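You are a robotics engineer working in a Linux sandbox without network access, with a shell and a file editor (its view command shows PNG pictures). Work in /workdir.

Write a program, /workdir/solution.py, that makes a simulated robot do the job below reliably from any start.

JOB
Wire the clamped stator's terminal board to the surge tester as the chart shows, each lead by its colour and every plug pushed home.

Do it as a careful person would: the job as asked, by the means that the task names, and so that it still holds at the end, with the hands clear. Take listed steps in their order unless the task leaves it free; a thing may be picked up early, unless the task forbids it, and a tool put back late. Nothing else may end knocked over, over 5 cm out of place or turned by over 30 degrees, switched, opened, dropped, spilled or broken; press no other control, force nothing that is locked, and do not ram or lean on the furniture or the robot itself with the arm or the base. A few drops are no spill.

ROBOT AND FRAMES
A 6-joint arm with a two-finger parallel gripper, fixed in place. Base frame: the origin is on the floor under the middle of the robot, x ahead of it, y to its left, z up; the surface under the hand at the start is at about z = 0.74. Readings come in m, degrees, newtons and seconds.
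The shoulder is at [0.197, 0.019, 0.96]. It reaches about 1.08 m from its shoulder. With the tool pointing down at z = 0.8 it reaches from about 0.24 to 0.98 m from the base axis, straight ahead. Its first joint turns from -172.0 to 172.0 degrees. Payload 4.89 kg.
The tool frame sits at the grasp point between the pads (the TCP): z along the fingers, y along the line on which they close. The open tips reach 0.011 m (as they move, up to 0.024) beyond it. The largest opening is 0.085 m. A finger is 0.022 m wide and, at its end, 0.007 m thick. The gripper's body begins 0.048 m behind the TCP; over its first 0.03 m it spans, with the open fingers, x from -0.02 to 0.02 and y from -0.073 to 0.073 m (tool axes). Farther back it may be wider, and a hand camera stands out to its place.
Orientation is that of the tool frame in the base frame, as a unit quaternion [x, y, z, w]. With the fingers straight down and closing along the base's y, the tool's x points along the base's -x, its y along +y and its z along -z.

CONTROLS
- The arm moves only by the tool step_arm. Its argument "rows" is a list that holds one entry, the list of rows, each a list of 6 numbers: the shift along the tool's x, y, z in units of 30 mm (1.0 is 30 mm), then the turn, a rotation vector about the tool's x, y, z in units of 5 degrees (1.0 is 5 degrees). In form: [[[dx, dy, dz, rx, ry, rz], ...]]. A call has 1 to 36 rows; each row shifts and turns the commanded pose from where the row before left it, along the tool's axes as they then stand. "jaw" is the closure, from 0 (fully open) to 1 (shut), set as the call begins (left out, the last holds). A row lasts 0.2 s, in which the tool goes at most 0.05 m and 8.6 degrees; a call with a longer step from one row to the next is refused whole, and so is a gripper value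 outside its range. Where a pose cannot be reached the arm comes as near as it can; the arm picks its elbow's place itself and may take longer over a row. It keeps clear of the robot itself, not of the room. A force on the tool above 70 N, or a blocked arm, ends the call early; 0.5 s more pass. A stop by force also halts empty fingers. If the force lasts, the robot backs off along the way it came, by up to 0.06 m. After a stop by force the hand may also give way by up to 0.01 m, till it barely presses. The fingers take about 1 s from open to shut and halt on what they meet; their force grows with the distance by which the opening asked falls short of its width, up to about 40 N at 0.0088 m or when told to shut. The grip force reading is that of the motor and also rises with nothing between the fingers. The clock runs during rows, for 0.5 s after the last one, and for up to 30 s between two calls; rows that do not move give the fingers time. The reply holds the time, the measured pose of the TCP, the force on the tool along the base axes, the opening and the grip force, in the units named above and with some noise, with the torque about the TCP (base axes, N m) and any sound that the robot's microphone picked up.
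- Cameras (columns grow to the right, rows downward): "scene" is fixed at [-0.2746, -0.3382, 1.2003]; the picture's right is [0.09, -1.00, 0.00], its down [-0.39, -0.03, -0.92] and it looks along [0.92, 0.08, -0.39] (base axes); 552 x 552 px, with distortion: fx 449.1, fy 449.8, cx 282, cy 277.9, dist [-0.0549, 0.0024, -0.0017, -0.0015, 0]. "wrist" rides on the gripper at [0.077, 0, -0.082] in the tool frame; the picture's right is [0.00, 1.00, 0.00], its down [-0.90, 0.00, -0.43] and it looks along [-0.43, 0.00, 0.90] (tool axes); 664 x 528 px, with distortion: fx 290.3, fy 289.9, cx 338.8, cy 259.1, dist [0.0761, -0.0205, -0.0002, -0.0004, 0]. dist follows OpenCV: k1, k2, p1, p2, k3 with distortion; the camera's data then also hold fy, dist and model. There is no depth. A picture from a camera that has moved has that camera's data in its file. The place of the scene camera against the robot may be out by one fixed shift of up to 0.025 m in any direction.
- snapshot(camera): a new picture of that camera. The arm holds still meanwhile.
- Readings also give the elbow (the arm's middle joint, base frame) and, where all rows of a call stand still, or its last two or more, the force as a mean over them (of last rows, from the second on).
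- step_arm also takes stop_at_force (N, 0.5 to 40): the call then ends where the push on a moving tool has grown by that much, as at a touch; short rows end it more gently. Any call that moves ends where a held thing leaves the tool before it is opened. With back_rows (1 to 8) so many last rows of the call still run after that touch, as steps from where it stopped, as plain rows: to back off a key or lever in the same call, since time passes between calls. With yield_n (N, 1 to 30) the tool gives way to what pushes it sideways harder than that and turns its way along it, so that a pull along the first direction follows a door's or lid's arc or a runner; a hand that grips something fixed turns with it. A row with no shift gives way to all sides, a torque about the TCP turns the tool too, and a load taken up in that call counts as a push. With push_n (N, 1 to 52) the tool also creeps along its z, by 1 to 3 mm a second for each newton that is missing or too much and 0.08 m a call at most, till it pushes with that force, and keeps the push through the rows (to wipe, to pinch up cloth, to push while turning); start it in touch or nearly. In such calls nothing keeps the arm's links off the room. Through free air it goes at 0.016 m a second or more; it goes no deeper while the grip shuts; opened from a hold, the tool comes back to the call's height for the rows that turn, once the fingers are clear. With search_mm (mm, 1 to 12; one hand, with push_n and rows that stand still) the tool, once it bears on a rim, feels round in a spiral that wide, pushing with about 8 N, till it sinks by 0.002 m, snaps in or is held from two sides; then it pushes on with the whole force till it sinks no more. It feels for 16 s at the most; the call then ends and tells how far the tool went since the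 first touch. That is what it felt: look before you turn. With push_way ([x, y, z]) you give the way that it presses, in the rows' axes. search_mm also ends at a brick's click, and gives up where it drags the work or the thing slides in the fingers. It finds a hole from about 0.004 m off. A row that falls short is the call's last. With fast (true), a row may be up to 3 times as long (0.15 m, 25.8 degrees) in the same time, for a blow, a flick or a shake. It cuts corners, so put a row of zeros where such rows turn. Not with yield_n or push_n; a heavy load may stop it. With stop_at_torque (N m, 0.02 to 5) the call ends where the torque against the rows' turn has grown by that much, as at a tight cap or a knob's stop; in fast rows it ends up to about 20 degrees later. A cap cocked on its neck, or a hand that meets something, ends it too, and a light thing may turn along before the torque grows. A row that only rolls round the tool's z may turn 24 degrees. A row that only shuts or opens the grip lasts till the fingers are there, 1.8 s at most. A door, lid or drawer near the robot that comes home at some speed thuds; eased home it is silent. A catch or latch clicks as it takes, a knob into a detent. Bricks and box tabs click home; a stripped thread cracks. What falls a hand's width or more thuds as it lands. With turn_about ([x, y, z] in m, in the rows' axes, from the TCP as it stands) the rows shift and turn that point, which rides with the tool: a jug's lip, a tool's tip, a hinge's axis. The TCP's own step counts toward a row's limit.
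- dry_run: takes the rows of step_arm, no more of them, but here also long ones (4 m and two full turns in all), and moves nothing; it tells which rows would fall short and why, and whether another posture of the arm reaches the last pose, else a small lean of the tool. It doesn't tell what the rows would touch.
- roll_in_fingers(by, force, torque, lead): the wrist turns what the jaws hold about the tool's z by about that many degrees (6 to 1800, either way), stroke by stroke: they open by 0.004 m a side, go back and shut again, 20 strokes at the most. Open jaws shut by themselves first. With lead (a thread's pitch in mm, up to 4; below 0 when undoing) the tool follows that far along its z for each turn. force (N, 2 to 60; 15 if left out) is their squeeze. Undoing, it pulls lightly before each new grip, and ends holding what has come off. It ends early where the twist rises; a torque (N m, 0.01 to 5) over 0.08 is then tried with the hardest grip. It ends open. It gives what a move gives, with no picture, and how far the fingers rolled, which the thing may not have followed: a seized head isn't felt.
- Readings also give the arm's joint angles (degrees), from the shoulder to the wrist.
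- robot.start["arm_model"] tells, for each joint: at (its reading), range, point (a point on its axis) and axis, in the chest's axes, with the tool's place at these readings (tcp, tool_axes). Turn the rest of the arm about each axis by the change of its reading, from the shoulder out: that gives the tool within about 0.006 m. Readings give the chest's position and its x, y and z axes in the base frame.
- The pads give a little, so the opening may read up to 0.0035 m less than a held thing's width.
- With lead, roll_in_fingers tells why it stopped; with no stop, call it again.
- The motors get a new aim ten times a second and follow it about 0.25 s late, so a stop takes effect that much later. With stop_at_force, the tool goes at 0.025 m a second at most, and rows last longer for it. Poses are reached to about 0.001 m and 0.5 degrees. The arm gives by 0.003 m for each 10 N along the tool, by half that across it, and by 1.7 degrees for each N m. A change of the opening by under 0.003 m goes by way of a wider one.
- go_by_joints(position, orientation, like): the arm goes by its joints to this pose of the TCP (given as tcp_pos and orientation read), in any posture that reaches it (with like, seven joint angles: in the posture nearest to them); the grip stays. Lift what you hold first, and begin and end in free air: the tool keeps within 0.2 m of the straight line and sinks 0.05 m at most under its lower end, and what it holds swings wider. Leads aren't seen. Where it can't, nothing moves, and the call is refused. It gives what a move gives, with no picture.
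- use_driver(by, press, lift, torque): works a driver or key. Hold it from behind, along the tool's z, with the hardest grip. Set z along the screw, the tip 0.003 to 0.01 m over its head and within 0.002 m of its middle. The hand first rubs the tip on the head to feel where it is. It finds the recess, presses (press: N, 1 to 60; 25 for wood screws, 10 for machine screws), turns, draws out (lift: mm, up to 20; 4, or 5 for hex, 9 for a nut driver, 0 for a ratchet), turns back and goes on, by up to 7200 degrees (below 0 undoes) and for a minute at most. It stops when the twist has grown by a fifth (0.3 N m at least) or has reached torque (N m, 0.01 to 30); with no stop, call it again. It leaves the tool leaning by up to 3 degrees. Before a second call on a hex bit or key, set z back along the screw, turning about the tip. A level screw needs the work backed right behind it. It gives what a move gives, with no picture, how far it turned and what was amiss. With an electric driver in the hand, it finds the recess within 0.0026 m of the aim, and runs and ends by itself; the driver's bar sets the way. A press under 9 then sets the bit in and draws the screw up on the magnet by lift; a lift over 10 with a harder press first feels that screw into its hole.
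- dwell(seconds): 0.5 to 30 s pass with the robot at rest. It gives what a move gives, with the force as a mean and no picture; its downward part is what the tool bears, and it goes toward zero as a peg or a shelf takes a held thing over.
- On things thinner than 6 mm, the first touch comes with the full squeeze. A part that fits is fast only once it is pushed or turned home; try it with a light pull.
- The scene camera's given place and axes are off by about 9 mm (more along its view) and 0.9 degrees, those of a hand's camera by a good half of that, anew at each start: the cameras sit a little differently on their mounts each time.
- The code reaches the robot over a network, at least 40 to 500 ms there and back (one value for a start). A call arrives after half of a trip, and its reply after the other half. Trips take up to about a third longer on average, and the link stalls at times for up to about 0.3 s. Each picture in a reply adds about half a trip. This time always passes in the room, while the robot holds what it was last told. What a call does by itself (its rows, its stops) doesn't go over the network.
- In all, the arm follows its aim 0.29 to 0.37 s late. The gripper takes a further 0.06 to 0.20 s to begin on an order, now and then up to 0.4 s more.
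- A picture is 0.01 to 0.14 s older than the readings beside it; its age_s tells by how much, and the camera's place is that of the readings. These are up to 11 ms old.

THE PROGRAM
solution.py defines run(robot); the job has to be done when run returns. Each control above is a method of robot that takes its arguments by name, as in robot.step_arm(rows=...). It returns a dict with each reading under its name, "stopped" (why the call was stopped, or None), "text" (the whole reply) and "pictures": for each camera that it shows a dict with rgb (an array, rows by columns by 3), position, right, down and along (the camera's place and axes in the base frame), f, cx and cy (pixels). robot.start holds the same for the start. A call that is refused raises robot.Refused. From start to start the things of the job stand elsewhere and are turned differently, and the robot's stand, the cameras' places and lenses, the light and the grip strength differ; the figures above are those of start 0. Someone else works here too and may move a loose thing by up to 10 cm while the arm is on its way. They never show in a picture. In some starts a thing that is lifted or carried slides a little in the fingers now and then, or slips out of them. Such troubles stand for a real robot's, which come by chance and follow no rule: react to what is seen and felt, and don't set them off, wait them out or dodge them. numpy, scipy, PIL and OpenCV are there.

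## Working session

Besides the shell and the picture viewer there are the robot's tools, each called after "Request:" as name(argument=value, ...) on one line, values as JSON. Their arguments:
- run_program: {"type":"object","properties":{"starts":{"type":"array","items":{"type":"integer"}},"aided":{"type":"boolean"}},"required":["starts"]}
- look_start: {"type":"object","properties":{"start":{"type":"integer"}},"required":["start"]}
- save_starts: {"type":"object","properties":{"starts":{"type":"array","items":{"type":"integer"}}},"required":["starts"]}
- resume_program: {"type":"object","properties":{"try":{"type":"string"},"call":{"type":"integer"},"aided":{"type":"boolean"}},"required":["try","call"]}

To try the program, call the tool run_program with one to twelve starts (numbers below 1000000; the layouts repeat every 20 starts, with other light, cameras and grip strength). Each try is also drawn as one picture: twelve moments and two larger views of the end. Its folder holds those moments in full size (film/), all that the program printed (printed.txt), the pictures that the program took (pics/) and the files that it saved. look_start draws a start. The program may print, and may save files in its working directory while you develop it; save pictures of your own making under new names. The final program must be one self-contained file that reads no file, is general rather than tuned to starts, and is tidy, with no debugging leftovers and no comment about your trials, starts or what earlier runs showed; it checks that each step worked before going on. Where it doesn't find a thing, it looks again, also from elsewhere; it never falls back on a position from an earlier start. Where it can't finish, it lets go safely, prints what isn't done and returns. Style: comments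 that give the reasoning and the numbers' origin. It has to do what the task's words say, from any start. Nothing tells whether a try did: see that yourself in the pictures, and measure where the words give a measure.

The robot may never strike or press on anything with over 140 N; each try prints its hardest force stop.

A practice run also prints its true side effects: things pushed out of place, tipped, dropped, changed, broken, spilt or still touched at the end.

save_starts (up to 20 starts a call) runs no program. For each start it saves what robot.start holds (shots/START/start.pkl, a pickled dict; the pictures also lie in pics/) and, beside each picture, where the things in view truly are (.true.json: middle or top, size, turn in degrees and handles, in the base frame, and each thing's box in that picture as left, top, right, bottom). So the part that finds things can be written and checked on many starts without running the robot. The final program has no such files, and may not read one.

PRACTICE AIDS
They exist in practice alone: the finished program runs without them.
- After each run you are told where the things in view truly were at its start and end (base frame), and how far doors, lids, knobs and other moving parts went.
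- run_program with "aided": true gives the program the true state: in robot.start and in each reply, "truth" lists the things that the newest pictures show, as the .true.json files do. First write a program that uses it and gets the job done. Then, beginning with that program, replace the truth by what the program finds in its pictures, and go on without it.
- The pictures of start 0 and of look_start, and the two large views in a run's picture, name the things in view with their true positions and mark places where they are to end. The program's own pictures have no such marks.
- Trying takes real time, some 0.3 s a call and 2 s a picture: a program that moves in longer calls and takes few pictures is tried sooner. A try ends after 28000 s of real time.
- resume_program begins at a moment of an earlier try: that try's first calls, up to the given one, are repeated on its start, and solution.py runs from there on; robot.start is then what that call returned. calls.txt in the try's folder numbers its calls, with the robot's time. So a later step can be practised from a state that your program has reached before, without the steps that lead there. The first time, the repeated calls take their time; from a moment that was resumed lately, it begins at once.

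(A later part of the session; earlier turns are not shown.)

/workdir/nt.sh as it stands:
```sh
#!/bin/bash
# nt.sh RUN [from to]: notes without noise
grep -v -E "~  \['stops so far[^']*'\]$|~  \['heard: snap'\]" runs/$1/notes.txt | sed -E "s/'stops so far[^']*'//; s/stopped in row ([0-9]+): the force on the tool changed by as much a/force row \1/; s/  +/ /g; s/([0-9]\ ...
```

```bash
cd /workdir; cat src/a_head.py src/b_arm.py src/d_bench.py
```

```text
from itertools import product

import numpy as np
import cv2
from scipy.optimize import least_squares, linear_sum_assignment
from scipy.spatial.transform import Rotation as Rot

UP = np.array([0.0, 0.0, 1.0])


def unit(v):
    v = np.asarray(v, float)
    return v / np.linalg.norm(v, axis=-1, keepdims=True)


def heading(angle):
    """Level unit vector at this angle (radians) from the base's x."""
    return np.array([np.cos(angle), np.sin(angle), 0.0])


def bearing(v):
    return np.arctan2(v[1], v[0])


def wrap(angle):
    return (angle + np.pi) % (2 * np.pi) - np.pi


class View:
    """One picture and its camera.  `mount` (shift, rotation vector; camera axes) corrects the given place."""

    def __init__(self, pic, mount=np.zeros(6)):
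        self.rgb = pic["rgb"]
        # For finding edges: colour counts three times, so that a shadow's rim is not taken for a thing's.
        self.tones = cv2.GaussianBlur(self.rgb.astype(np.float32), (0, 0), 0.7)
        self.tones += 2 * (self.tones - self.tones.mean(2, keepdims=True))
        self.K = np.array([[pic["f"], 0, pic["cx"]], [0, pic.get("fy", pic["f"]), pic["cy"]], [0, 0, 1.0]])
        self.dist = np.array(pic.get("dist", np.zeros(5)), float)
        self.given_pos = np.array(pic["position"], float)
        self.given_axes = Rot.from_matrix(np.array([pic["right"], pic["down"], pic["along"]], float).T).as_matrix()
        self.set_mount(mount)

    def set_mount(self, mount):
        self.pos = self.given_pos + self.given_axes @ mount[:3]
        self.axes = self.given_axes @ Rot.from_rotvec(mount[3:]).as_matrix()

    def project(self, points):
        """Pixels of base-frame points; those behind or far beside the lens land outside the picture."""
        q = (np.asarray(points, float) - self.pos) @ self.axes
        depth = np.maximum(q[..., 2], 1e-4)
        x, y = q[..., 0] / depth, q[..., 1] / depth
        k1, k2, p1, p2, k3 = self.dist
        r2 = np.minimum(x * x + y * y, 2.5)
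        gain = 1 + r2 * (k1 + r2 * (k2 + r2 * k3))
        xd = x * gain + 2 * p1 * x * y + p2 * (r2 + 2 * x * x)
        yd = y * gain + p1 * (r2 + 2 * y * y) + 2 * p2 * x * y
        uv = np.stack([self.K[0, 0] * xd + self.K[0, 2], self.K[1, 1] * yd + self.K[1, 2]], -1)
        return np.where((q[..., 2:] > 1e-3) & (x * x + y * y < 2.5)[..., None], uv, -1000.0)

    def rays(self, pixels):
        n = cv2.undistortPoints(np.array(pixels, float).reshape(-1, 1, 2), self.K, self.dist).reshape(-1, 2)
        return unit(np.c_[n, np.ones(len(n))] @ self.axes.T)

    def on_plane(self, pixels, z):
        r = self.rays(pixels)
        return self.pos + r * ((z - self.pos[2]) / r[:, 2])[:, None]

    def inside(self, uv, margin=2):
        h, w = self.rgb.shape[:2]
        return (uv[..., 0] > margin) & (uv[..., 0] < w - 1 - margin) & (uv[..., 1] > margin) & (uv[..., 1] < h - 1 - margin)


def sample(image, uv):
    """Bilinear values of an image at pixels of any array shape."""
    flat = np.asarray(uv, np.float32).reshape(-1, 2)
    n = len(flat)
    block = np.zeros((-(-n // 1024) * 1024, 2), np.float32)   # remap takes at most 32767 a side
    block[:n] = flat
    out = cv2.remap(image, block.reshape(-1, 1024, 2), None, cv2.INTER_LINEAR, borderMode=cv2.BORDER_REPLICATE)
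    return out.reshape((-1,) + image.shape[2:])[:n].reshape(np.shape(uv)[:-1] + image.shape[2:])

# ---------------------------------------------------------------- the arm

class Trouble(Exception):
    """A step did not work; the text says what was seen or felt."""


def tool_axes(yaw, tilt, roll):
    """Tool axes (columns) with the fingers leaning out along `yaw` by `tilt` from straight down (radians).

    With roll 0 the hand camera hangs below the leaning hand, with roll pi it rides on top."""
    return (Rot.from_euler("ZY", [yaw, np.pi - tilt]) * Rot.from_euler("z", roll)).as_matrix()


class Kinematics:
    """The arm's joints in closed form, with link sizes from robot.start["arm_model"].

    The elbow is always up; the wrist has two postures.  Turned over (`sense` -1), its housings stand above a hand
    that leans outward, well clear of the bench.  The plain posture (`sense` 1) reaches up to 0.2 m farther."""

    def __init__(self, start, sense):
        self.sense = sense
        model = start["arm_model"]
        point, axis = np.array(model["point"]), np.array(model["axis"])
        side = axis[1]
        self.base = point[0] + np.array(start["chest position"])
        self.upper, self.fore = (np.linalg.norm(np.cross(v, side)) for v in (point[3] - point[1], point[4] - point[3]))
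        self.offset = (point[5] - point[0]) @ side
        self.wrist = (point[5] - point[6]) @ axis[5]
        self.tool = (np.array(model["tcp"]) - point[5]) @ axis[6]
        # A degree off every end stop; the elbow stays bent, but not so far that the hand meets the upper arm,
        # and the wrist stays off its singular pose.
        self.limits = np.radians(np.array(model["range"])[[0, 1, 3, 4, 5, 6]] + [1, -1])
        self.limits[0, 1] = np.radians(90)
        self.limits[2] = np.radians([10, 139])
        self.limits[4] = np.sort(np.radians([18, 162]) * sense)

    def joints(self, pos, R):
        """Joint angles for many poses at once; nan where a pose is out of reach."""
        pos, R = np.atleast_2d(pos), np.reshape(R, (-1, 3, 3))
        z = R[:, :, 2]
        d = pos - self.tool * z - self.base
        with np.errstate(invalid="ignore"):
            q1 = np.arctan2(d[:, 1], d[:, 0]) - np.arcsin(self.offset / np.hypot(d[:, 0], d[:, 1]))
            out = np.c_[np.cos(q1), np.sin(q1), 0 * q1]
            side = np.cross(UP, out)
            link = unit(np.cross(z, side))
            pitch = np.arctan2(-link[:, 2], (link * out).sum(1)) + np.pi * (self.sense < 0)
            link *= self.sense
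            q5 = wrap(np.arctan2(-(z * side).sum(1), (z * np.cross(side, link)).sum(1)) + np.pi / 2)
            q6 = np.arctan2((R[:, :, 1] * link).sum(1), -(R[:, :, 0] * link).sum(1))
            d = d - self.wrist * link
            a, b = (d * out).sum(1), d[:, 2]
            q3 = np.arccos((a * a + b * b - self.upper ** 2 - self.fore ** 2) / (2 * self.upper * self.fore))
            q2 = np.arctan2(a, b) - np.arctan2(self.fore * np.sin(q3), self.upper + self.fore * np.cos(q3))
        return np.c_[q1, q2, q3, q2 + q3 - pitch, q5, q6]

    @staticmethod
    def mast(q):
        """The least angles of the first two joints at which the upper arm stays off the robot's mast (by dry runs)."""
        return np.c_[np.interp(q[:, 1], np.radians([30, 40, 50, 60]), np.radians([-108, -114, -127, -146])),
                     np.interp(q[:, 0], np.radians([20, 35, 60, 80, 130]), np.radians([-45, -19, -13, -11, 7]))]

    def margin(self, q):
        """How far the joints stay within their limits."""
        return np.nan_to_num(np.c_[q - self.limits[:, 0], self.limits[:, 1] - q, q[:, :2] - self.mast(q)].min(1), nan=-9)

    def forward(self, q):
        """Tool places, tool axes and points along the forearm and wrist for rows of joint angles."""
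        q1, q2, q3, q4, q5, q6 = np.atleast_2d(q).T[:, :, None]
        out = np.c_[np.cos(q1), np.sin(q1), 0 * q1]
        side = np.cross(UP, out)
        elbow = self.base + self.upper * (out * np.sin(q2) + UP * np.cos(q2))
        first = elbow + self.fore * (out * np.sin(q2 + q3) + UP * np.cos(q2 + q3))
        link = out * np.cos(q2 + q3 - q4) - UP * np.sin(q2 + q3 - q4)
        second = first + self.offset * side + self.wrist * link
        z = np.cross(side, link) * np.sin(q5) + side * np.cos(q5)
        x = -link * np.cos(q6) - np.cross(z, link) * np.sin(q6)
        links = np.stack([(elbow + first) / 2, first, first + self.offset * side, second], 1)
        return second + self.tool * z, np.stack([x, np.cross(z, x), z], 2), links


def hand_balls(opening):
    """The hand as balls (x, y, z, radius) in the tool frame, from the gripper's data and its outline in the scene picture."""
    half = opening / 2
    balls = [(0, 0, z, 0.039) for z in (-0.125, -0.16, -0.2)] + [(0.083, 0, -0.096, 0.021), (0, 0, -0.068, 0.02)]
    for s in (-1, 1):
        balls += [(x, s * (half + 0.0035), z, 0.0035) for x in (-0.0075, 0.0075) for z in (0.0205, 0.005)]
        balls += [(x, s * (half + 0.014), -0.018, 0.009) for x in (-0.006, 0.006)]
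        balls += [(0, s * (half * 0.6 + 0.032), -0.042, 0.016), (0, s * 0.052, -0.075, 0.018), (0, s * 0.025, -0.075, 0.02)]
        balls += [(-0.045, s * 0.008, z, 0.013) for z in (-0.095, -0.115)]
    return np.array(balls)


def hand_in_picture(view, pose, opening):
    """Mask of the pixels that the fingers and the palm cover."""
    mask = np.zeros(view.rgb.shape[:2], np.uint8)
    half = opening / 2
    tip = 0.0245 - 0.0135 * (opening / 0.085) ** 2
    # Boxes (x, y from, y to, z from, z to) round the pad, the finger's links and the palm.
    for x, y0, y1, z0, z1 in ((0.012, half - 0.0005, half + 0.009, tip - 0.04, tip + 0.001),
                              (0.010, half + 0.005, half + 0.020, tip - 0.045, tip - 0.014),
                              (0.019, half + 0.001, half + 0.028, -0.07, tip - 0.040),
                              (0.019, 0.5 * half - 0.003, 0.075, -0.07, tip - 0.056),
                              (0.015, -0.001, 0.075, -0.07, -0.052)):
        for s in (-1, 1):
            corners = np.array([(a, s * b, c) for a in (-x, x) for b in np.linspace(y0, y1, 5) for c in np.linspace(z0, z1, 5)])
            uv = view.project(pose[0] + corners @ pose[1].T)
            cv2.fillConvexPoly(mask, cv2.convexHull(uv[uv[:, 0] > -999].astype(np.int32)), 255)
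    return mask


def moved(pose, shift):
    return pose[0] + shift, pose[1]


def between(a, b):
    """Poses at most 1 cm and 3 degrees apart on the straight way from pose a to pose b."""
    turn = Rot.from_matrix(a[1].T @ b[1]).as_rotvec()
    n = int(max(np.linalg.norm(b[0] - a[0]) / 0.01, np.linalg.norm(turn) / np.radians(3))) + 1
    return [(a[0] + (b[0] - a[0]) * f, a[1] @ Rot.from_rotvec(turn * f).as_matrix()) for f in np.arange(1, n + 1) / n]


def through(*poses):
    return [pose for a, b in zip(poses, poses[1:]) for pose in between(a, b)]


class Arm:
    """Moves the tool along paths of poses (place, axes) and keeps the newest reading."""

    def __init__(self, robot):
        self.robot = robot
        self.postures = [Kinematics(robot.start, sense) for sense in (-1, 1)]
        self.kin = self.postures[int(robot.start["joint angles"][5] > 0)]
        self.mount = np.zeros(6)
        self.sounds = ""
        self.take(robot.start)
        self.aim = self.pose

    def take(self, reading):
        self.reading = reading
        self.pose = (np.array(reading["tcp_pos"], float), Rot.from_quat(reading["orientation"]).as_matrix())
        self.width = reading["width"]
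        self.force = np.array(reading.get("mean force", reading["wrist_force"]), float)

    def call(self, control, **arguments):
        try:
            reply = control(**arguments)
        except self.robot.Refused as refusal:
            raise Trouble(f"a move was refused: {refusal}")
        self.sounds += str(reply.get("heard", ""))
        return reply

    def heard(self, sound):
        """How often this sound has been heard so far.  A plug goes home with a "snap" and comes out with a "pop"."""
        return self.sounds.count(sound)

    def look(self):
        view = View(self.call(self.robot.snapshot, camera="wrist")["pictures"]["wrist"], self.mount)
        view.hand = hand_in_picture(view, self.pose, self.width)
        return view

    def send(self, rows, **options):
        """Returns whether the rows ran to their end."""
        self.take(self.call(self.robot.step_arm, rows=[[[float(v) for v in row] for row in rows]], **options))
        return not self.reading["stopped"] and "out of reach" not in self.reading["text"]

    def follow(self, path, step=0.042, settle=1, opening=None, **options):
        """Run through the poses, `step` metres a row.  Returns whether the arm got to the end."""
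        path = [self.aim] + list(path)
        places = np.array([p for p, _ in path])
        turns = Rot.from_matrix(np.array([R for _, R in path]))
        effort = np.maximum(np.linalg.norm(np.diff(places, axis=0), axis=1) / step,
                            (turns[:-1].inv() * turns[1:]).magnitude() / np.radians(8))
        marks = np.r_[0, np.cumsum(effort + 1e-9)]
        # A short last row lets the lagging arm catch up.
        stops = np.linspace(0, marks[-1], int(np.ceil(marks[-1])) + 1)[1:]
        if len(stops) > 2:
            stops = np.r_[stops[:-1], marks[-1] - 0.3, marks[-1]]
        rows, (here, axes) = [], self.aim
        for stop in stops:
            k = min(np.searchsorted(marks, stop), len(marks) - 1) - 1
            f = (stop - marks[k]) / (marks[k + 1] - marks[k])
            place = places[k] + (places[k + 1] - places[k]) * f
            new = (turns[k] * Rot.from_rotvec((turns[k].inv() * turns[k + 1]).as_rotvec() * f)).as_matrix()
            rows.append(np.r_[axes.T @ (place - here) / 0.03, np.degrees(Rot.from_matrix(axes.T @ new).as_rotvec()) / 5])
            here, axes = place, new
        rows += [np.zeros(6)] * settle
        if opening is not None:
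            options["jaw"] = 1 - opening / 0.085
        for part in np.array_split(rows, -(-len(rows) // 36)):
            if not self.send(part, **options):
                self.aim = self.pose
                return False
        self.aim = path[-1]
        return True

    def go(self, place, axes=None, **options):
        return self.follow(between(self.aim, (place, self.aim[1] if axes is None else axes)), **options)

    def trim(self):
        """At rest in free air, take the measured pose as the one that the next rows start from."""
        self.aim = self.pose

    def grip(self, opening):
        self.send([np.zeros(6)], jaw=1 - opening / 0.085)

    def go_by_joints(self, place, axes, kin):
        like = np.insert(np.degrees(kin.joints(place, axes)[0]), 2, 0)
        self.take(self.call(self.robot.go_by_joints, position=place.tolist(), orientation=Rot.from_matrix(axes).as_quat().tolist(),
                            like=like.tolist()))
        self.aim, self.kin = self.pose, self.postures[int(self.reading["joint angles"][5] > 0)]

# ---------------------------------------------------------------- the bench

PANEL_HEIGHT = 0.0405   # of both socket panels over the table, by triangulation and by touch


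class Bench:
    """The fixed things, in a frame between the two panels: u away from the reader, v to the left, h over the table."""

    def __init__(self, panels):
        self.sockets = np.vstack([grid_points(p) for p in panels])
        self.yaw = bearing(heading(panels[0][3]) + heading(panels[1][3]))
        self.away, self.left = heading(self.yaw), heading(self.yaw + np.pi / 2)
        self.table = self.sockets[:, 2].mean() - PANEL_HEIGHT
        self.origin = np.r_[self.sockets[:, :2].mean(0), self.table]
        self.frame = np.array([self.away, self.left, UP])
        (bu, bv, _), (tu, tv, _) = (self.local(p[:3]) for p in panels)
        # Outlines (u from, u to, v from, v to, top) as triangulated from the hand camera, in metres from each panel.
        self.boxes = np.array([
            (bu - 0.062, bu + 0.062, bv - 0.079, bv + 0.079, PANEL_HEIGHT),   # terminal board
            (bu - 0.070, bu + 0.200, bv - 0.086, bv + 0.086, 0.007),          # its base plate
            (bu + 0.060, bu + 0.180, bv - 0.048, bv + 0.048, 0.098),          # stator and its tails
            (bu + 0.115, bu + 0.150, bv - 0.075, bv + 0.075, 0.090),          # clamps
            (tu - 0.062, tu + 0.062, tv - 0.079, tv + 0.079, PANEL_HEIGHT),   # tester's panel
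            (tu + 0.060, tu + 0.182, tv - 0.079, tv + 0.079, 0.093),          # tester's housing
            *[(0.245 + 0.5 * h, 0.5, -0.25, 0.23, h + 0.06) for h in np.arange(0, 0.3, 0.06)]])   # leaning chart

    def local(self, points):
        return (np.asarray(points) - self.origin) @ self.frame.T

    def at(self, u, v, h=0.0):
        return self.origin + np.array([u, v, h]) @ self.frame

    def room(self, points, boxes=None):
        """Distance from points to the nearest fixed thing on the table."""
        boxes = self.boxes if boxes is None else boxes
        p = self.local(points)[..., None, :]
        du = np.maximum(boxes[:, 0] - p[..., 0], p[..., 0] - boxes[:, 1])
        dv = np.maximum(boxes[:, 2] - p[..., 1], p[..., 1] - boxes[:, 3])
        gaps = np.stack([du, dv, p[..., 2] - boxes[:, 4]], -1)
        return (np.linalg.norm(np.maximum(gaps, 0), axis=-1) + np.minimum(gaps.max(-1), 0)).min(-1)

    def hides(self, eye, points):
        """Whether a fixed thing stands between the eye and each point."""
        eye, way = self.local(eye), self.local(points) - self.local(eye)
        way[np.abs(way) < 1e-9] = 1e-9
        hidden = np.zeros(way.shape[:-1], bool)
        for u0, u1, v0, v1, top in self.boxes:
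            a, b = ((np.array(corner) - eye) / way for corner in ((u0, v0, -1), (u1, v1, top)))
            hidden |= np.minimum(a, b).max(-1) < np.minimum(np.maximum(a, b).min(-1), 1)
        return hidden
```

```bash
cd /workdir; ls runs/016_start34; grep -E "==|trouble|move|draw|haul|lean|plan" runs/016_start33/notes.txt | cut -c1-200 | sed -E "s/  +/ /g; s/([0-9]\.[0-9]{3})[0-9]+/\1/g" | tail -70
```

```text
calls.txt
film
film.png
log.jsonl
notes.txt
pics
printed.txt
solution.py
[261 p53 t868.6] move [ 0.034 -0.254 0.007] [ 0.09 -0.3 0.007] -1.903 -0.016 -1 0 0.261
[270 p54 t896.5] lean 30.0 10.0 [0.110 0.178 0.225]
[289 p58 t954.6] == yellow 4 connect 1 0
[289 p58 t954.6] plan -1 45.0 -10.0 [ 0.083 -0.338 0.007]
[312 p63 t1043.0] == black 9 connect 2 0
[312 p63 t1043.0] == black 9 connect 2 0
[312 p63 t1043.0] plan -1 30.0 -50.0 [ 0.035 -0.457 0.007]
[335 p68 t1106.3] == black 1 connect 1 0
[335 p68 t1106.3] == black 1 move_plug 1 0
[335 p68 t1106.3] move [-0.018 -0.276 0.007] [ 0.06 -0.36 0.007] -0.016 -0.016 -1 0 0.261
[344 p69 t1134.3] lean 35.0 -10.0 [-0.213 -1.742 1.074]
[353 p72 t1201.1] trouble the plug has slid in the fingers
[361 p74 t1219.2] == black 1 connect 1 1
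[361 p74 t1219.2] == black 1 move_plug 1 1
[361 p74 t1219.2] move [ 0.047 -0.345 0.007] [ 0.12 -0.36 0.007] -34.511 -0.016 -1 0 0.261
[370 p75 t1253.8] lean 35.0 -10.0 [-0.413 -0.300 -0.225]
[379 p78 t1323.5] trouble the plug has slid in the fingers
[387 p80 t1342.0] == black 1 connect 1 2
[387 p80 t1342.0] == black 1 draw_cable 1 2
[387 p80 t1342.0] draw 20 [ 0.047 -0.305 0.002 ] [-0.025 -0.043 0. ] [ 0.064 -0.323 0.002 ] -1 0 0.261
[401 p83 t1373.4] == black 1 connect 1 3
[401 p83 t1373.4] == black 1 move_plug 1 3
[401 p83 t1373.4] move [ 0.053 -0.351 0.007] [ 0.12 -0.36 0.007] -29.275 -0.016 -1 0 0.261
[410 p84 t1413.9] lean 35.0 -10.0 [ 1.486 -0.100 0.074]
[412 p85 t1415.7] trouble the fingers closed to 0.0 mm, not on what they were meant for alone
[419 p87 t1437.3] == black 1 connect 1 4
[419 p87 t1437.3] == black 1 draw_cable 1 4
[419 p87 t1437.3] draw 20 [ 0.043 -0.292 0.002 ] [-0.051 -0.061 0. ] [ 0.030 -0.322 0.002 ] -1 0 0.261
[433 p90 t1471.0] == black 1 connect 1 5
[433 p90 t1471.0] == black black haul 1 5
[433 p90 t1471.0] haul black -1 [0.005 0.27 0.022] -30.0
[450 p92 t1581.0] == black 1 connect 1 6
[450 p92 t1581.0] == black 1 move_plug 1 6
[450 p92 t1581.0] move [0.005 0.270 0.007] [0.06 0.27 0.007] 58.448 -0.016 1 0 0.261
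[465 p95 t1625.3] == black 1 connect 1 7
[465 p95 t1625.3] == black black haul 1 7
[465 p95 t1625.3] == black 1 draw_cable 1 7
[465 p95 t1625.3] draw 55 [0.050 0.321 0.002 ] [0.044 0.022 0. ] [0.055 0.307 0.002 ] 1 0 0.261
[479 p98 t1661.4] == black 1 connect 1 8
[479 p98 t1661.4] == black black haul 1 8
[479 p98 t1661.4] == black 1 move_plug 1 8
[479 p98 t1661.4] move [0.082 0.300 0.007] [0.12 0.3 0.007] 56.042 -0.016 1 0 0.261
[492 p101 t1694.0] == black 1 connect 1 9
[492 p101 t1694.0] == black black haul 1 9
[492 p101 t1694.0] == black 1 draw_cable 1 9
[492 p101 t1694.0] draw 55 [0.134 0.344 0.002 ] [-0.026 -0.075 0. ] [0.098 0.274 0.002 ] 1 0 0.261
[507 p104 t1736.7] == black 1 connect 1 10
[507 p104 t1736.7] == black black haul 1 10
[507 p104 t1736.7] == black 1 move_plug 1 10
[507 p104 t1736.7] move [0.047 0.255 0.007] [0.09 0.24 0.007] 71.849 -0.016 1 0 0.261
[520 p107 t1772.7] == black 1 connect 1 11
[520 p107 t1772.7] == black black haul 1 11
[520 p107 t1772.7] == black 1 draw_cable 1 11
[520 p107 t1772.7] draw 55 [0.077 0.284 0.002 ] [0.045 0.020 0. ] [0.089 0.266 0.002 ] 1 0 0.261
[534 p110 t1810.8] == black 1 connect 1 12
[534 p110 t1810.8] == black black haul 1 12
[534 p110 t1810.8] == black 1 move_plug 1 12
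[534 p110 t1810.8] move [0.092 0.264 0.007] [0.15 0.27 0.007] 49.188 -0.016 1 0 0.261
[547 p113 t1846.2] == black 1 connect 1 13
[547 p113 t1846.2] == black black haul 1 13
[547 p113 t1846.2] == black 1 draw_cable 1 13
[547 p113 t1846.2] draw 55 [0.112 0.341 0.002 ] [-0.021 -0.077 0. ] [0.072 0.272 0.002 ] 1 0 0.261
[561 p116 t1889.4] == black 1 connect 1 14
[561 p116 t1889.4] == black black haul 1 14
[561 p116 t1889.4] == black 1 move_plug 1 14
[561 p116 t1889.4] move [0.037 0.246 0.007] [-0.03 0.24 0.007] 76.294 -0.016 1 0 0.261
[574 p119 t1927.5] == black 1 connect 1 15
[574 p119 t1927.5] == black black haul 1 15
[574 p119 t1927.5] == black 1 draw_cable 1 15
[574 p119 t1927.5] draw 55 [-0.055 0.285 0.002 ] [0.027 0.041 0. ] [-0.042 0.277 0.002 ] 1 0 0.261
```

```bash
cd /workdir; ./nt.sh 016_start33 335 470; cat pm2.py | head -30
```

```text
[335 p68 t1106.3] == black 1 connect 1 0
[335 p68 t1106.3] == black 1 move_plug 1 0
[335 p68 t1106.3] move [-0.018 -0.276 0.007] [ 0.06 -0.36 0.007] -0.016 -0.016 -1 0 0.261
[337 p69 t1113.9] near 0.969 [-0.621 0.022 0.047] -0.007
[340 p69 t1120.7] grip 0.014 [ 0.16 -0.19 0.1 ]
[344 p69 t1134.3] lean 35.0 -10.0 [-0.213 -1.742 1.074]
[346 p70 t1136.2] grip 0.014 [0.14 0.35 0.02]
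[351 p72 t1169.6] held [ 0.004 -0. 0.036] [ 0.573 -0. 0.819] 2.291 -13.3 0.6
[353 p72 t1201.1] trouble the plug has slid in the fingers
[354 p72 t1203.9] ~ stopped in row 10: the force on the tool changed by as much []
[359 p73 t1213.5] seen bla 1.00 1.4, []
[361 p74 t1219.2] == black 1 connect 1 1
[361 p74 t1219.2] == black 1 move_plug 1 1
[361 p74 t1219.2] move [ 0.047 -0.345 0.007] [ 0.12 -0.36 0.007] -34.511 -0.016 -1 0 0.261
[363 p75 t1234.4] near 0.939 [-0.595 -0.305 0.035] 0.006
[366 p75 t1242.0] grip 0.014 [-0.02 0.03 0.14]
[368 p75 t1249.8] ~ force row 5 []
[370 p75 t1253.8] lean 35.0 -10.0 [-0.413 -0.300 -0.225]
[372 p76 t1255.4] grip 0.014 [-0.15 -0.04 0.91]
[377 p78 t1290.4] held [ 0.006 -0. 0.037] [0.578 0. 0.815] 30.939 -6.7 1.0
[379 p78 t1323.5] trouble the plug has slid in the fingers
[385 p79 t1335.6] seen bla 1.00 1.6, []
[387 p80 t1342.0] == black 1 connect 1 2
[387 p80 t1342.0] == black 1 draw_cable 1 2
[387 p80 t1342.0] draw 20 [ 0.047 -0.305 0.002 ] [-0.025 -0.043 0. ] [ 0.064 -0.323 0.002 ] -1 0 0.261
[389 p81 t1349.2] cable 0.972 0.0
[391 p81 t1354.6] ~ force row 8 []
[393 p81 t1357.1] grip 0.003 [-0.12 0.07 -0.08]
[399 p82 t1367.3] seen bla 1.00 2.7, []
[401 p83 t1373.4] == black 1 connect 1 3
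[401 p83 t1373.4] == black 1 move_plug 1 3
[401 p83 t1373.4] move [ 0.053 -0.351 0.007] [ 0.12 -0.36 0.007] -29.275 -0.016 -1 0 0.261
[403 p84 t1395.3] near 0.969 [-0.465 -0.171 -0.000] 0.005
[406 p84 t1402.2] grip 0.014 [-0.14 0.15 0.03]
[410 p84 t1413.9] lean 35.0 -10.0 [ 1.486 -0.100 0.074]
[412 p85 t1415.7] grip 0.0 [-0.29 -0.3 0.05]
[412 p85 t1415.7] trouble the fingers closed to 0.0 mm, not on what they were meant for alone
[417 p86 t1430.7] seen bla 1.00 2.3, []
[419 p87 t1437.3] == black 1 connect 1 4
[419 p87 t1437.3] == black 1 draw_cable 1 4
[419 p87 t1437.3] draw 20 [ 0.043 -0.292 0.002 ] [-0.051 -0.061 0. ] [ 0.030 -0.322 0.002 ] -1 0 0.261
[421 p88 t1445.5] cable 0.970 -0.001
[423 p88 t1450.7] ~ force row 8 []
[425 p88 t1453.4] grip 0.003 [0.22 0.22 0.16]
[431 p89 t1464.9] seen bla 1.00 3.0, []
[433 p90 t1471.0] == black 1 connect 1 5
[433 p90 t1471.0] == black black haul 1 5
[433 p90 t1471.0] haul black -1 [0.005 0.27 0.022] -30.0
[438 p90 t1494.3] grip 0.015 [0.9 1.81 2.34]
[439 p90 t1497.3] ~ ['heard: pop']
[442 p90 t1563.0] ~ stopped in row 10: the force on the tool changed by as much []
[448 p91 t1576.4] seen bla 0.97 5.3, []
[450 p92 t1581.0] == black 1 connect 1 6
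[450 p92 t1581.0] == black 1 move_plug 1 6
[450 p92 t1581.0] move [0.005 0.270 0.007] [0.06 0.27 0.007] 58.448 -0.016 1 0 0.261
[454 p93 t1600.0] near 0.939 [-0.610 -0.116 0.212] -0.006
[457 p93 t1607.0] grip 0.014 [-0.12 -0.08 0.22]
[463 p94 t1620.0] seen bla 1.00 5.5, []
[465 p95 t1625.3] == black 1 connect 1 7
[465 p95 t1625.3] == black black haul 1 7
[465 p95 t1625.3] == black 1 draw_cable 1 7
[465 p95 t1625.3] draw 55 [0.050 0.321 0.002 ] [0.044 0.022 0. ] [0.055 0.307 0.002 ] 1 0 0.261
[467 p96 t1634.5] cable 0.925 0.0
[469 p96 t1639.9] ~ force row 8 []
import sys
from dev import *
# pm2.py cols scale RUN:pic,pic ... 
ims=[]
for a in sys.argv[3:]:
    run,ks=a.split(':'); P=runpics('runs/'+run)
    for k in ks.split(','):
        im=cv2.imread(P[int(k)-1][0]+'.png'); cv2.putText(im,run[-7:]+' '+k,(3,16),0,0.6,(255,0,255),2); ims.append(im)
mont(ims,'v/a.png',int(sys.argv[1]),float(sys.argv[2]))
```

```bash
cd /workdir; python3 pm2.py 3 0.9 016_start33:67,68,69,70,71,72,73,74,75 2>&1 | tail -2
```

```text
(no output)
```

View /workdir/v/a.png

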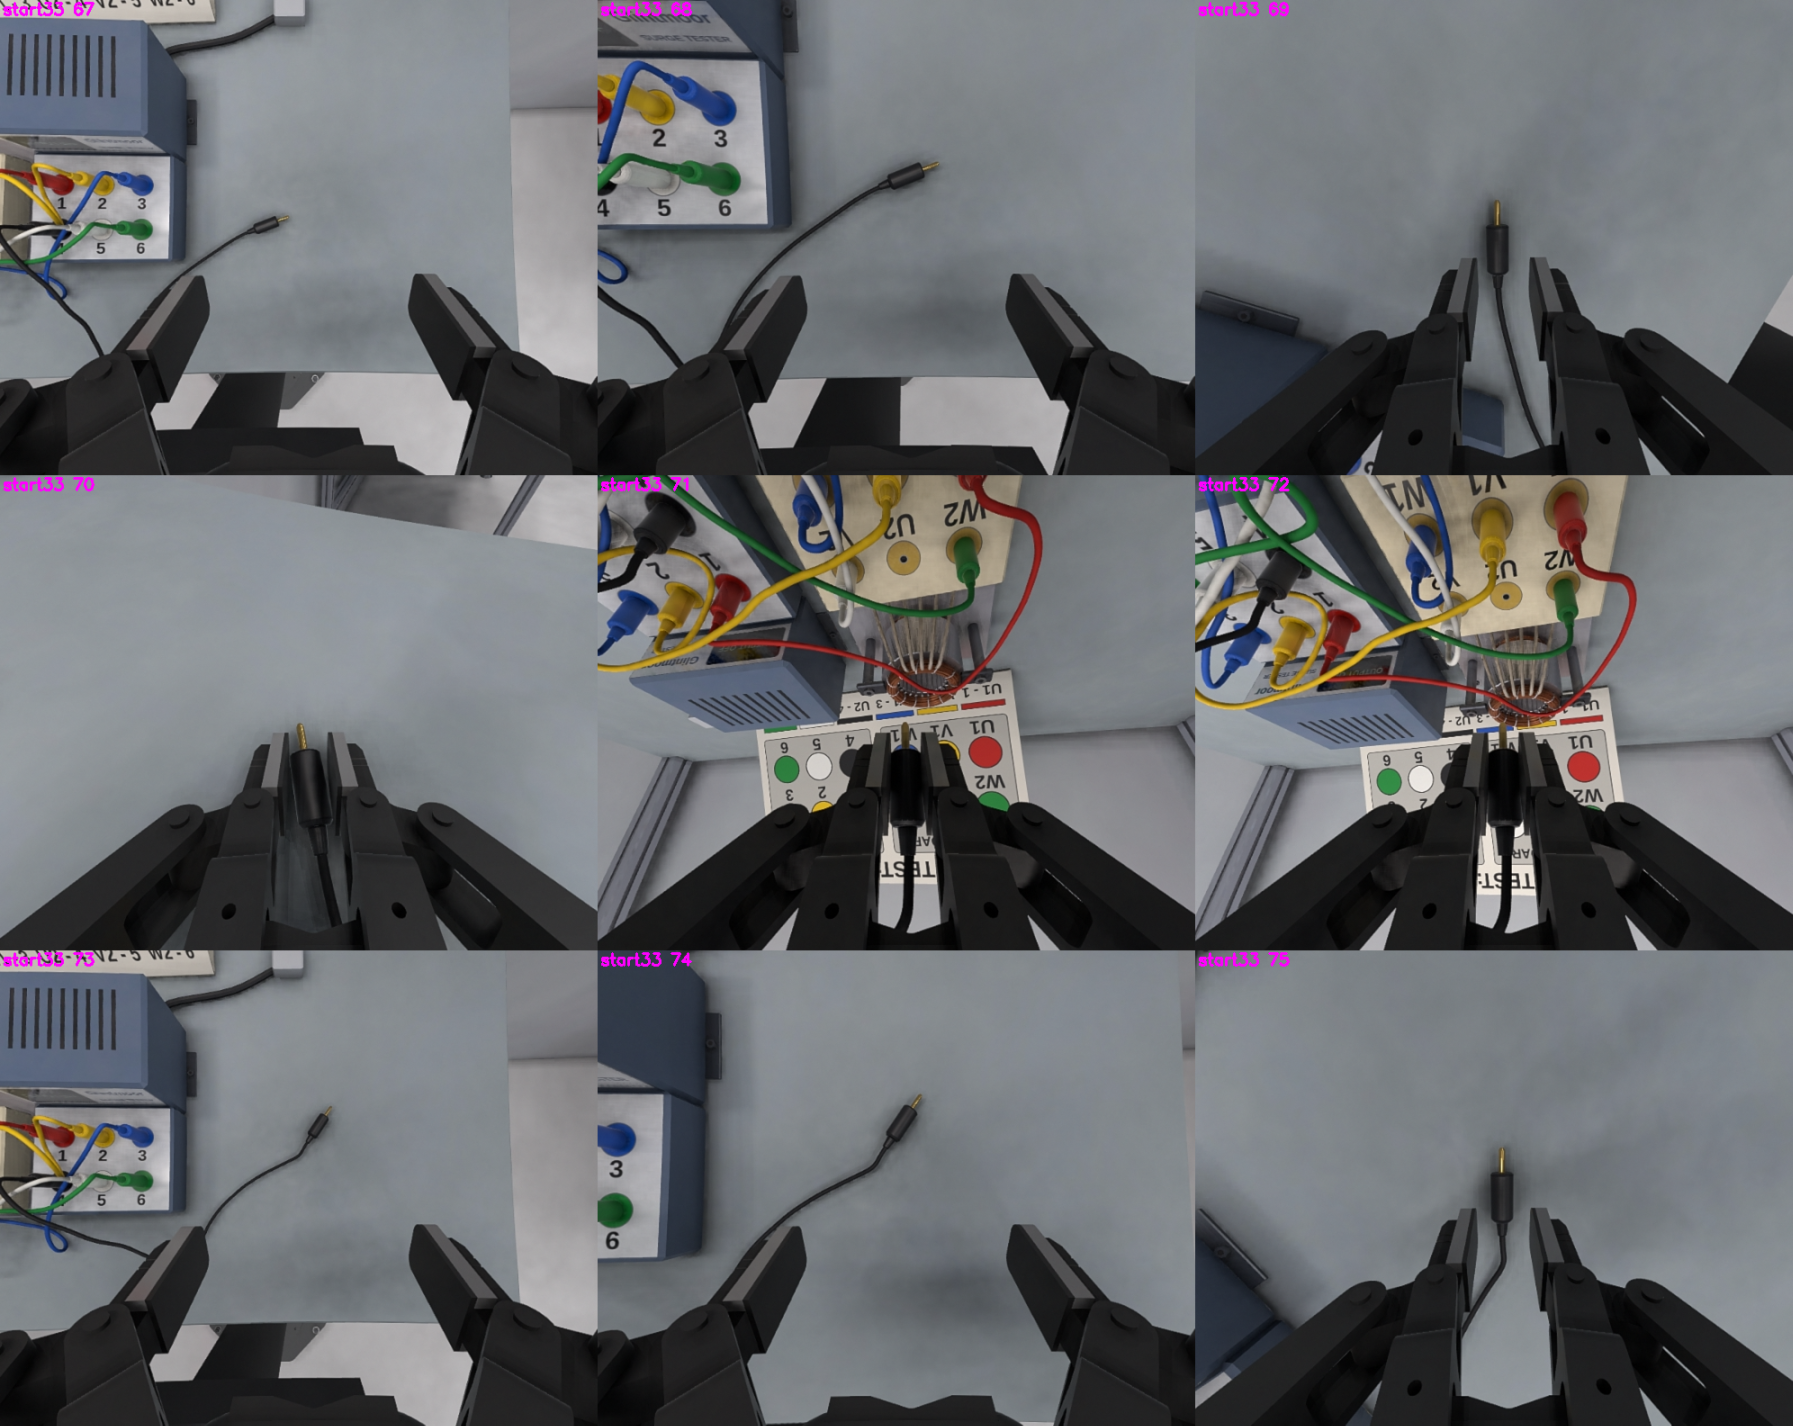

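```bash
cd /workdir; cat src/f_plugs.py
```

```text
# ---------------------------------------------------------------- plugs

# A plug as measured in close pictures, along its axis from the body's front face.
PIN, BODY, BOOT, RADIUS, PIN_RADIUS = 0.016, 0.032, 0.010, 0.0075, 0.002
HOLD = 0.023   # how far behind the face the pads hold a plug, so that the finger tips stay 8 mm off the panel


class Plug:
    """Middle of the body's front face and the way the pin points."""

    def __init__(self, colour, face, way, quality=0.0):
        self.colour, self.face, self.way, self.quality = colour, np.array(face, float), unit(way), quality
        self.middle = self.at(-BODY / 2)

    def at(self, along):
        return self.face + self.way * along

    def gap(self, points):
        """Distance of points from the pin, the body and the boot."""
        along = (points - self.face) @ self.way
        off = np.linalg.norm(points - self.face - along[..., None] * self.way, axis=-1)
        return np.min([np.hypot(np.maximum(off - radius, 0), along - np.clip(along, low, high))
                       for low, high, radius in ((0, PIN, PIN_RADIUS), (-BODY, 0, RADIUS), (-BODY - BOOT, 0, 0.004))], axis=0)


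class TopView:
    """A picture laid out on a level plane in the bench's frame, with each cell's likeness to the leads' colours."""

    CELL = 0.0015

    def __init__(self, view, bench, height, middle, reach):
        self.view, self.bench, self.height = view, bench, height
        steps = np.arange(-reach, reach, self.CELL)
        self.corner = bench.local(middle)[:2] - reach
        u, v = np.meshgrid(self.corner[0] + reach + steps, self.corner[1] + reach + steps, indexing="ij")
        self.points = bench.origin + np.dstack([u, v, np.full_like(u, height)]) @ bench.frame
        uv = view.project(self.points)
        self.rgb = sample(view.rgb, uv)
        self.seen = view.inside(uv) & (sample(view.hand, uv) == 0) & ~bench.hides(view.pos, self.points)
        # The ground's brightness: a median over 6 cm, in which the thin leads do not count.
        grey = self.rgb.mean(2).astype(np.uint8)
        grey[~self.seen] = np.median(grey[self.seen]) if self.seen.any() else 0
        self.ground = cv2.medianBlur(grey, 41).astype(np.float32) + 1
        self.like = (likeness(self.rgb, self.ground) * self.seen[..., None]).astype(np.float32)

    def read(self, layer, points):
        cells = (self.bench.local(points)[..., :2] - self.corner) / self.CELL
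        return sample(np.ascontiguousarray(layer, np.float32), cells[..., ::-1])

    def rough_plugs(self, colour):
        """Poses in which a plug of this colour may lie in the plane, best first."""
        like = np.ascontiguousarray(self.like[..., COLOURS.index(colour)])
        thick = cv2.filter2D(like, -1, disc_kernel(0, 0.0055, self.CELL))
        around = cv2.filter2D(like, -1, disc_kernel(0.020, 0.025, self.CELL))
        middles = self.points[(thick > 0.55) & (around < 0.5) & (thick > cv2.dilate(thick, np.ones((5, 5))) - 0.12)]
        if len(middles) == 0:
            return []
        middles = middles[::len(middles) // 1500 + 1]
        tint = np.log(self.rgb.astype(np.float32) + 10)
        brass = tint[..., :2].min(2) - tint[..., 2]
        angles = np.radians(np.arange(0, 360, 10))
        ways = np.c_[np.cos(angles), np.sin(angles), 0 * angles]

        def mean(layer, along, across):
            """Mean over spots given in mm from the body's middle, for every middle and every way."""
            a, b = (m.reshape(-1, 1, 1) / 1000 for m in np.meshgrid(along, across))
            return self.read(layer, middles[:, None, None] + a * ways + b * np.cross(UP, ways)).mean(1)

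        body = mean(like, (-13, -8, -3, 3, 8, 13), (-4.5, 0, 4.5))
        # The twin may lie right beside it, so one free side is nearly enough.
        sides = [0.6 * mean(like, (-12, 0, 12), (12.5 * s,)) + 0.6 * mean(like, (-23, 23), (7 * s,)) for s in (-1, 1)]
        beside = 0.7 * np.minimum(*sides) + 0.3 * np.maximum(*sides)
        tail = mean(like, (-23, -27), (0,)) - mean(like, (37, 40), (0,))
        pin = np.clip(mean(brass, (24, 27, 30), (0,)) - mean(brass, (24, 27, 30), (-6, 6)), -0.1, 0.4)
        score = body - beside + 0.25 * tail + pin
        best = [(i, score[i].argmax()) for i in np.argsort(-score.max(1)) if score[i].max() > 0.9]
        return [Plug(colour, middles[i] + ways[k] * BODY / 2, ways[k], score[i, k]) for i, k in best]

    def plugs(self, colour):
        """The plugs of this colour that lie in the plane, and things that may be plugs but did not fit well."""
        tried, fits = [], []
        for rough in self.rough_plugs(colour):
            if len(tried) < 10 and not (any(p.quality > 0.9 and p.gap(rough.middle) < 0.005 for _, p in fits) or any(
                    np.linalg.norm(t.middle - rough.middle) < 0.005 and t.way @ rough.way > 0.99 for t in tried)):
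                tried.append(rough)
                fits.append((rough, fit_lying(self.view, rough)))
        sure, doubtful = [], []
        for rough, plug in sorted(fits, key=lambda f: -f[1].quality - 0.3 * f[0].quality):
            if any(p.gap(plug.middle) < 0.005 for p in sure + doubtful):
                continue
            if plug.quality > 0.75 and plug.quality + rough.quality > 1.85:
                sure.append(plug)
            elif rough.quality > 1.1 and plug.quality + rough.quality > 1.7:
                doubtful.append(rough)
        return sure, doubtful

    def trace(self, plug):
        """Points 6 mm apart along the cable from a plug's boot on, as far as its colour can be followed."""
        like = np.ascontiguousarray(self.like[..., COLOURS.index(plug.colour)])
        points, angle = [np.r_[plug.at(-BODY - BOOT)[:2], self.bench.table + self.height]], bearing(-plug.way)
        turns, blind, known = np.linspace(-0.6, 0.6, 13), 0, 1
        while len(points) < 55 and blind < 4:
            ways = np.array([heading(angle + t) for t in turns])
            ahead = self.read(like, points[-1] + ways[:, None] * np.array([0.003, 0.006, 0.009, 0.012])[:, None]).mean(1)
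            k = (ahead - 0.2 * np.abs(turns)).argmax()
            angle += turns[k]
            points.append(points[-1] + 0.006 * heading(angle))
            # Under another lead the cable may be out of sight for longer.
            if ahead[k] > 0.15:
                blind, known = 0, len(points)
            else:
                blind += 0.3 if self.read(self.like, points[-1]).max() > 0.6 else 1
        return np.array(points[:known])

    def covers(self, plug, colours, length):
        """How often leads of these other colours pass over the cable, from this plug on for that length."""
        line = self.trace(plug)[:int(length / 0.006)]
        if len(line) < 3 or not colours:
            return 0
        fine = np.array([np.interp(np.arange(0, len(line) - 1, 0.2), np.arange(len(line)), c) for c in line.T]).T
        across = np.cross(UP, unit(np.gradient(fine, axis=0)))[:, None] * np.linspace(-0.002, 0.002, 5)[:, None]
        like = self.read(self.like, fine[:, None] + across)
        own = like[..., COLOURS.index(plug.colour)].max(1)
        other = like[:, 2, [COLOURS.index(c) for c in colours]].max(1)
        hidden = (own < 0.5 * np.median(own)) & (other > 0.4)
        return int(np.sum(np.diff(np.flatnonzero(hidden), prepend=-9) > 4))

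    def flanks(self, plug):
        """How much it looks as if another lead's cable ran so close along the plug that the pads would pinch it too.

        There it hides under the plug's curve, so it is looked for on straight lines both ahead of and behind the body."""
        offset, slope, along = np.meshgrid(np.linspace(-0.012, 0.012, 17), np.linspace(-0.6, 0.6, 17),
                                           np.r_[0.025:0.042:0.004, -0.033:-0.012:0.005], indexing="ij")
        points = plug.at(-HOLD) + along[..., None] * plug.way + (offset + slope * along)[..., None] * np.cross(UP, plug.way)
        like = self.read(self.like, points)
        return np.delete(np.minimum(like[:, :, :5].mean(2), like[:, :, 5:].mean(2)), COLOURS.index(plug.colour), -1).max()

    def clutter(self, points, radius, but=None):
        """How surely some lead, other than of the colour `but`, lies within the radius of each place."""
        like = self.like[..., [colour != but for colour in COLOURS]].max(2)
        return ramp(self.read(cv2.dilate(like, (disc_kernel(0, radius, self.CELL) > 0).astype(np.uint8)), points), 0.35, 0.75)


# The outline as rows of (place along the axis, radius, rounding, way the end faces or 0 for a side, angle from the middle).
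OUTLINE = np.array([(-s, RADIUS, 0, 0, a) for s in np.linspace(0.003, BODY - 0.004, 6) for a in (-90, 90)]
                   + [(s, PIN_RADIUS, 0, 0, a) for s in (0.008, 0.011) for a in (-90, 90)]
                   + [(-BODY - s, 0.0041 - 0.12 * s, 0, 0, a) for s in (0.004, 0.0075) for a in (-90, 90)]
                   + [(-0.0016, RADIUS - 0.0016, 0.0016, 1, a) for a in (-55, -42, -30, 30, 42, 55)]
                   + [(0.003 - BODY, RADIUS - 0.003, 0.003, -1, a) for a in (-80, -65, 65, 80)]
                   + [(PIN - 0.001, 0.0002, 0.001, 1, a) for a in (-20, 0, 20)])


def outline(face, way, eye, table=OUTLINE):
    """Points on the outline of a plug, or of many, as seen from `eye`, and the outward normals there."""
    def dot(a, b):
        return (a * b).sum(-1, keepdims=True)

    along, radius, rounding, sense, angle = table.T[:, :, None]
    face, way = face[..., None, :], way[..., None, :]
    middle = face + way * along
    near = eye - face - way * dot(eye - face, way)
    distance = np.sqrt(dot(near, near))
    near = near / distance
    # A side's edge is where the sight line grazes it; of a rim, the half shows that reaches farther out.
    angle = np.where(sense == 0, np.sign(angle) * np.arccos(np.minimum(radius / distance, 0.9)), np.radians(angle))
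    half = np.where(sense * dot(middle - eye, way) < 0, -1, 1)
    radial = half * near * np.cos(angle) + np.cross(way, near) * np.sin(angle)
    spot = middle + radius * radial
    normal = unit(np.cross(np.cross(way, radial), spot - eye) + 1e-12)
    normal = np.where(sense == 0, radial, normal * np.sign(dot(normal, radial + sense * way)))
    return spot + rounding * normal, normal


def fit_plug(views, guess, doubt, spans=(0.004, 0.0025, 0.0015)):
    """Fit a plug's pose to its edges in the pictures.  `doubt(face, way)` gives further misses that should be zero.

    The quality is the share of outline points that found an edge within 0.5 mm or 0.7 pixels."""
    across = unit(np.cross(guess.way, UP if abs(guess.way[2]) < 0.9 else heading(0)))
    turns = np.array([across, np.cross(guess.way, across)])

    def pose(x):
        return guess.face + x[:3], unit(guess.way + x[3:5] @ turns)

    x = np.zeros(6)   # shift, turn, and the pixels by which blur and shading move every edge outward
    for span in spans:
        seen = []
        for view in views:
            points, normals = outline(*pose(x), view.pos)
            uv = view.project(points)
            out = view.project(points + 0.001 * normals) - uv
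            per_mm = np.linalg.norm(out, axis=1)
            out /= per_mm[:, None] + 1e-9
            steps = np.arange(-1, 1.001, 0.04) * max(span * 1000 * np.median(per_mm), 2.5)
            line = uv[:, None] + out[:, None] * steps[None, :, None]
            change = sample(view.tones, line + 0.5 * out[:, None]) - sample(view.tones, line - 0.5 * out[:, None])
            slope = np.linalg.norm(change, axis=2)
            peak = (slope * np.exp(-0.7 * (steps / steps[-1]) ** 2)).argmax(1)
            weight = np.maximum(slope - 0.6 * slope[np.arange(len(peak)), peak][:, None], 0)
            weight *= np.abs(steps[None] - steps[peak][:, None]) < 1.5
            edge = uv + out * ((weight * steps).sum(1) / (weight.sum(1) + 1e-9))[:, None]
            use = view.inside(uv, 4) & (slope[np.arange(len(peak)), peak] > 3)
            seen.append((view, edge, out, use, np.maximum(0.7, 0.5 * per_mm)))

        def edge_misses(x):
            return np.concatenate([(((view.project(outline(*pose(x), view.pos)[0]) - edge) * out).sum(1) + x[5]) * use
                                   for view, edge, out, use, _ in seen])

        def misses(x):
            m = edge_misses(x) / 0.35
            return np.r_[np.sign(m) * np.sqrt(4 * np.log1p(m * m / 4)), doubt(*pose(x)), x[5] / 0.2]

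        x = least_squares(misses, x, x_scale=[0.001] * 3 + [0.03] * 2 + [0.3], max_nfev=12).x
    good = (np.abs(edge_misses(x)) < np.concatenate([s[4] for s in seen])) & np.concatenate([s[3] for s in seen])
    return Plug(guess.colour, *pose(x), good.mean())


def fit_lying(view, rough):
    """A lying plug's pose from one picture.  Its height is taken as known, since shadows spoil a guess from its size."""
    return fit_plug([view], rough, lambda face, way: [(face - way * BODY / 2 - rough.middle)[2] / 0.0004, (way - rough.way)[2] / 0.02])


# Spots on one side of a held plug, as in OUTLINE, and their weights; a weight below 0 wants no edge there.
FLANK = np.array([(s / 1000, PIN_RADIUS, 0, 0, 90, 0.7) for s in range(6, 14)]
                 + [(s / 1000, PIN_RADIUS, 0, 0, 90, -0.7) for s in range(18, 22)]
                 + [(-s / 1000, 0.0072, 0, 0, 90, 0.5) for s in range(1, 5)]
                 + [(-BODY - s / 1000, 0.0041 - 0.00012 * s, 0, 0, 90, 0.7) for s in range(4, 10)]
                 + [(-BODY - BOOT - s / 1000, 0.0033, 0, 0, 90, -0.5) for s in range(2, 5)]
                 + [(PIN - 0.002, 0.0001, 0.002, 1, a, 1.5) for a in (0, 30)]
                 + [(-0.0016, RADIUS - 0.0018, 0.0016, 1, a, 1.2) for a in (28, 40, 52, 65)]
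                 + [(0.003 - BODY, RADIUS - 0.003, 0.003, -1, a, 0.7) for a in (60, 75)]
                 + [(0.0003 - BODY - BOOT, 0.0025, 0.0003, -1, a, 0.8) for a in (50, 65)])


def plug_between_fingers(sights, held):
    """Face and way in tool axes of the plug in the hand, from pictures (view, tool pose) with different backgrounds.

    Between flat pads a plug can only turn about where they hold it and slide along, so that is searched.  An edge
    counts as far as it shows on both sides of the plug and in every picture, which one of the background does not."""
    pivot, slant = held[0] - held[1] * HOLD, np.arctan2(held[1][0], held[1][2])
    table = np.vstack([FLANK[:, :5], FLANK[:, :5] * [1, 1, 1, 1, -1]])
    camera, (place, axes) = sights[0]
    best = np.zeros(3)   # turn, slide, and shift sideways with the fingers
    for spans, counts in (((0, 0, 0.002), (1, 1, 41)), ((0.72, 0.014, 0), (37, 41, 1)), ((0.06, 0.0015, 0.001), (13, 11, 21))):
        tries = np.array([m.ravel() for m in np.meshgrid(*(b + np.linspace(-s, s, c) for b, s, c in zip(best, spans, counts)))]).T
        ways = np.c_[np.sin(slant + tries[:, 0]), 0 * tries[:, 0], np.cos(slant + tries[:, 0])]
        faces = pivot + ways * (HOLD + tries[:, 1:2]) + [0, 1, 0] * tries[:, 2:]
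        points, normals = outline(place + faces @ axes.T, ways @ axes.T, camera.pos, table)
        pixels = [camera.project(points + side * normals) for side in (-0.0004, 0.0004)]
        edges = []
        for view, _ in sights:
            inner, outer = (sample(view.tones, uv) for uv in pixels)
            edges.append(np.tanh(np.linalg.norm(outer - inner, axis=2) / (inner + outer + 60).sum(2) / 0.07) ** 0.7)
        edge = (np.min(edges, axis=0) + np.mean(edges, axis=0)) / 2
        score = np.minimum(*np.split(edge, 2, axis=1)) @ FLANK[:, 5] - np.abs(tries) @ (2, 50, 0)
        k = score.argmax()
        best = tries[k]
    return faces[k], ways[k]
```

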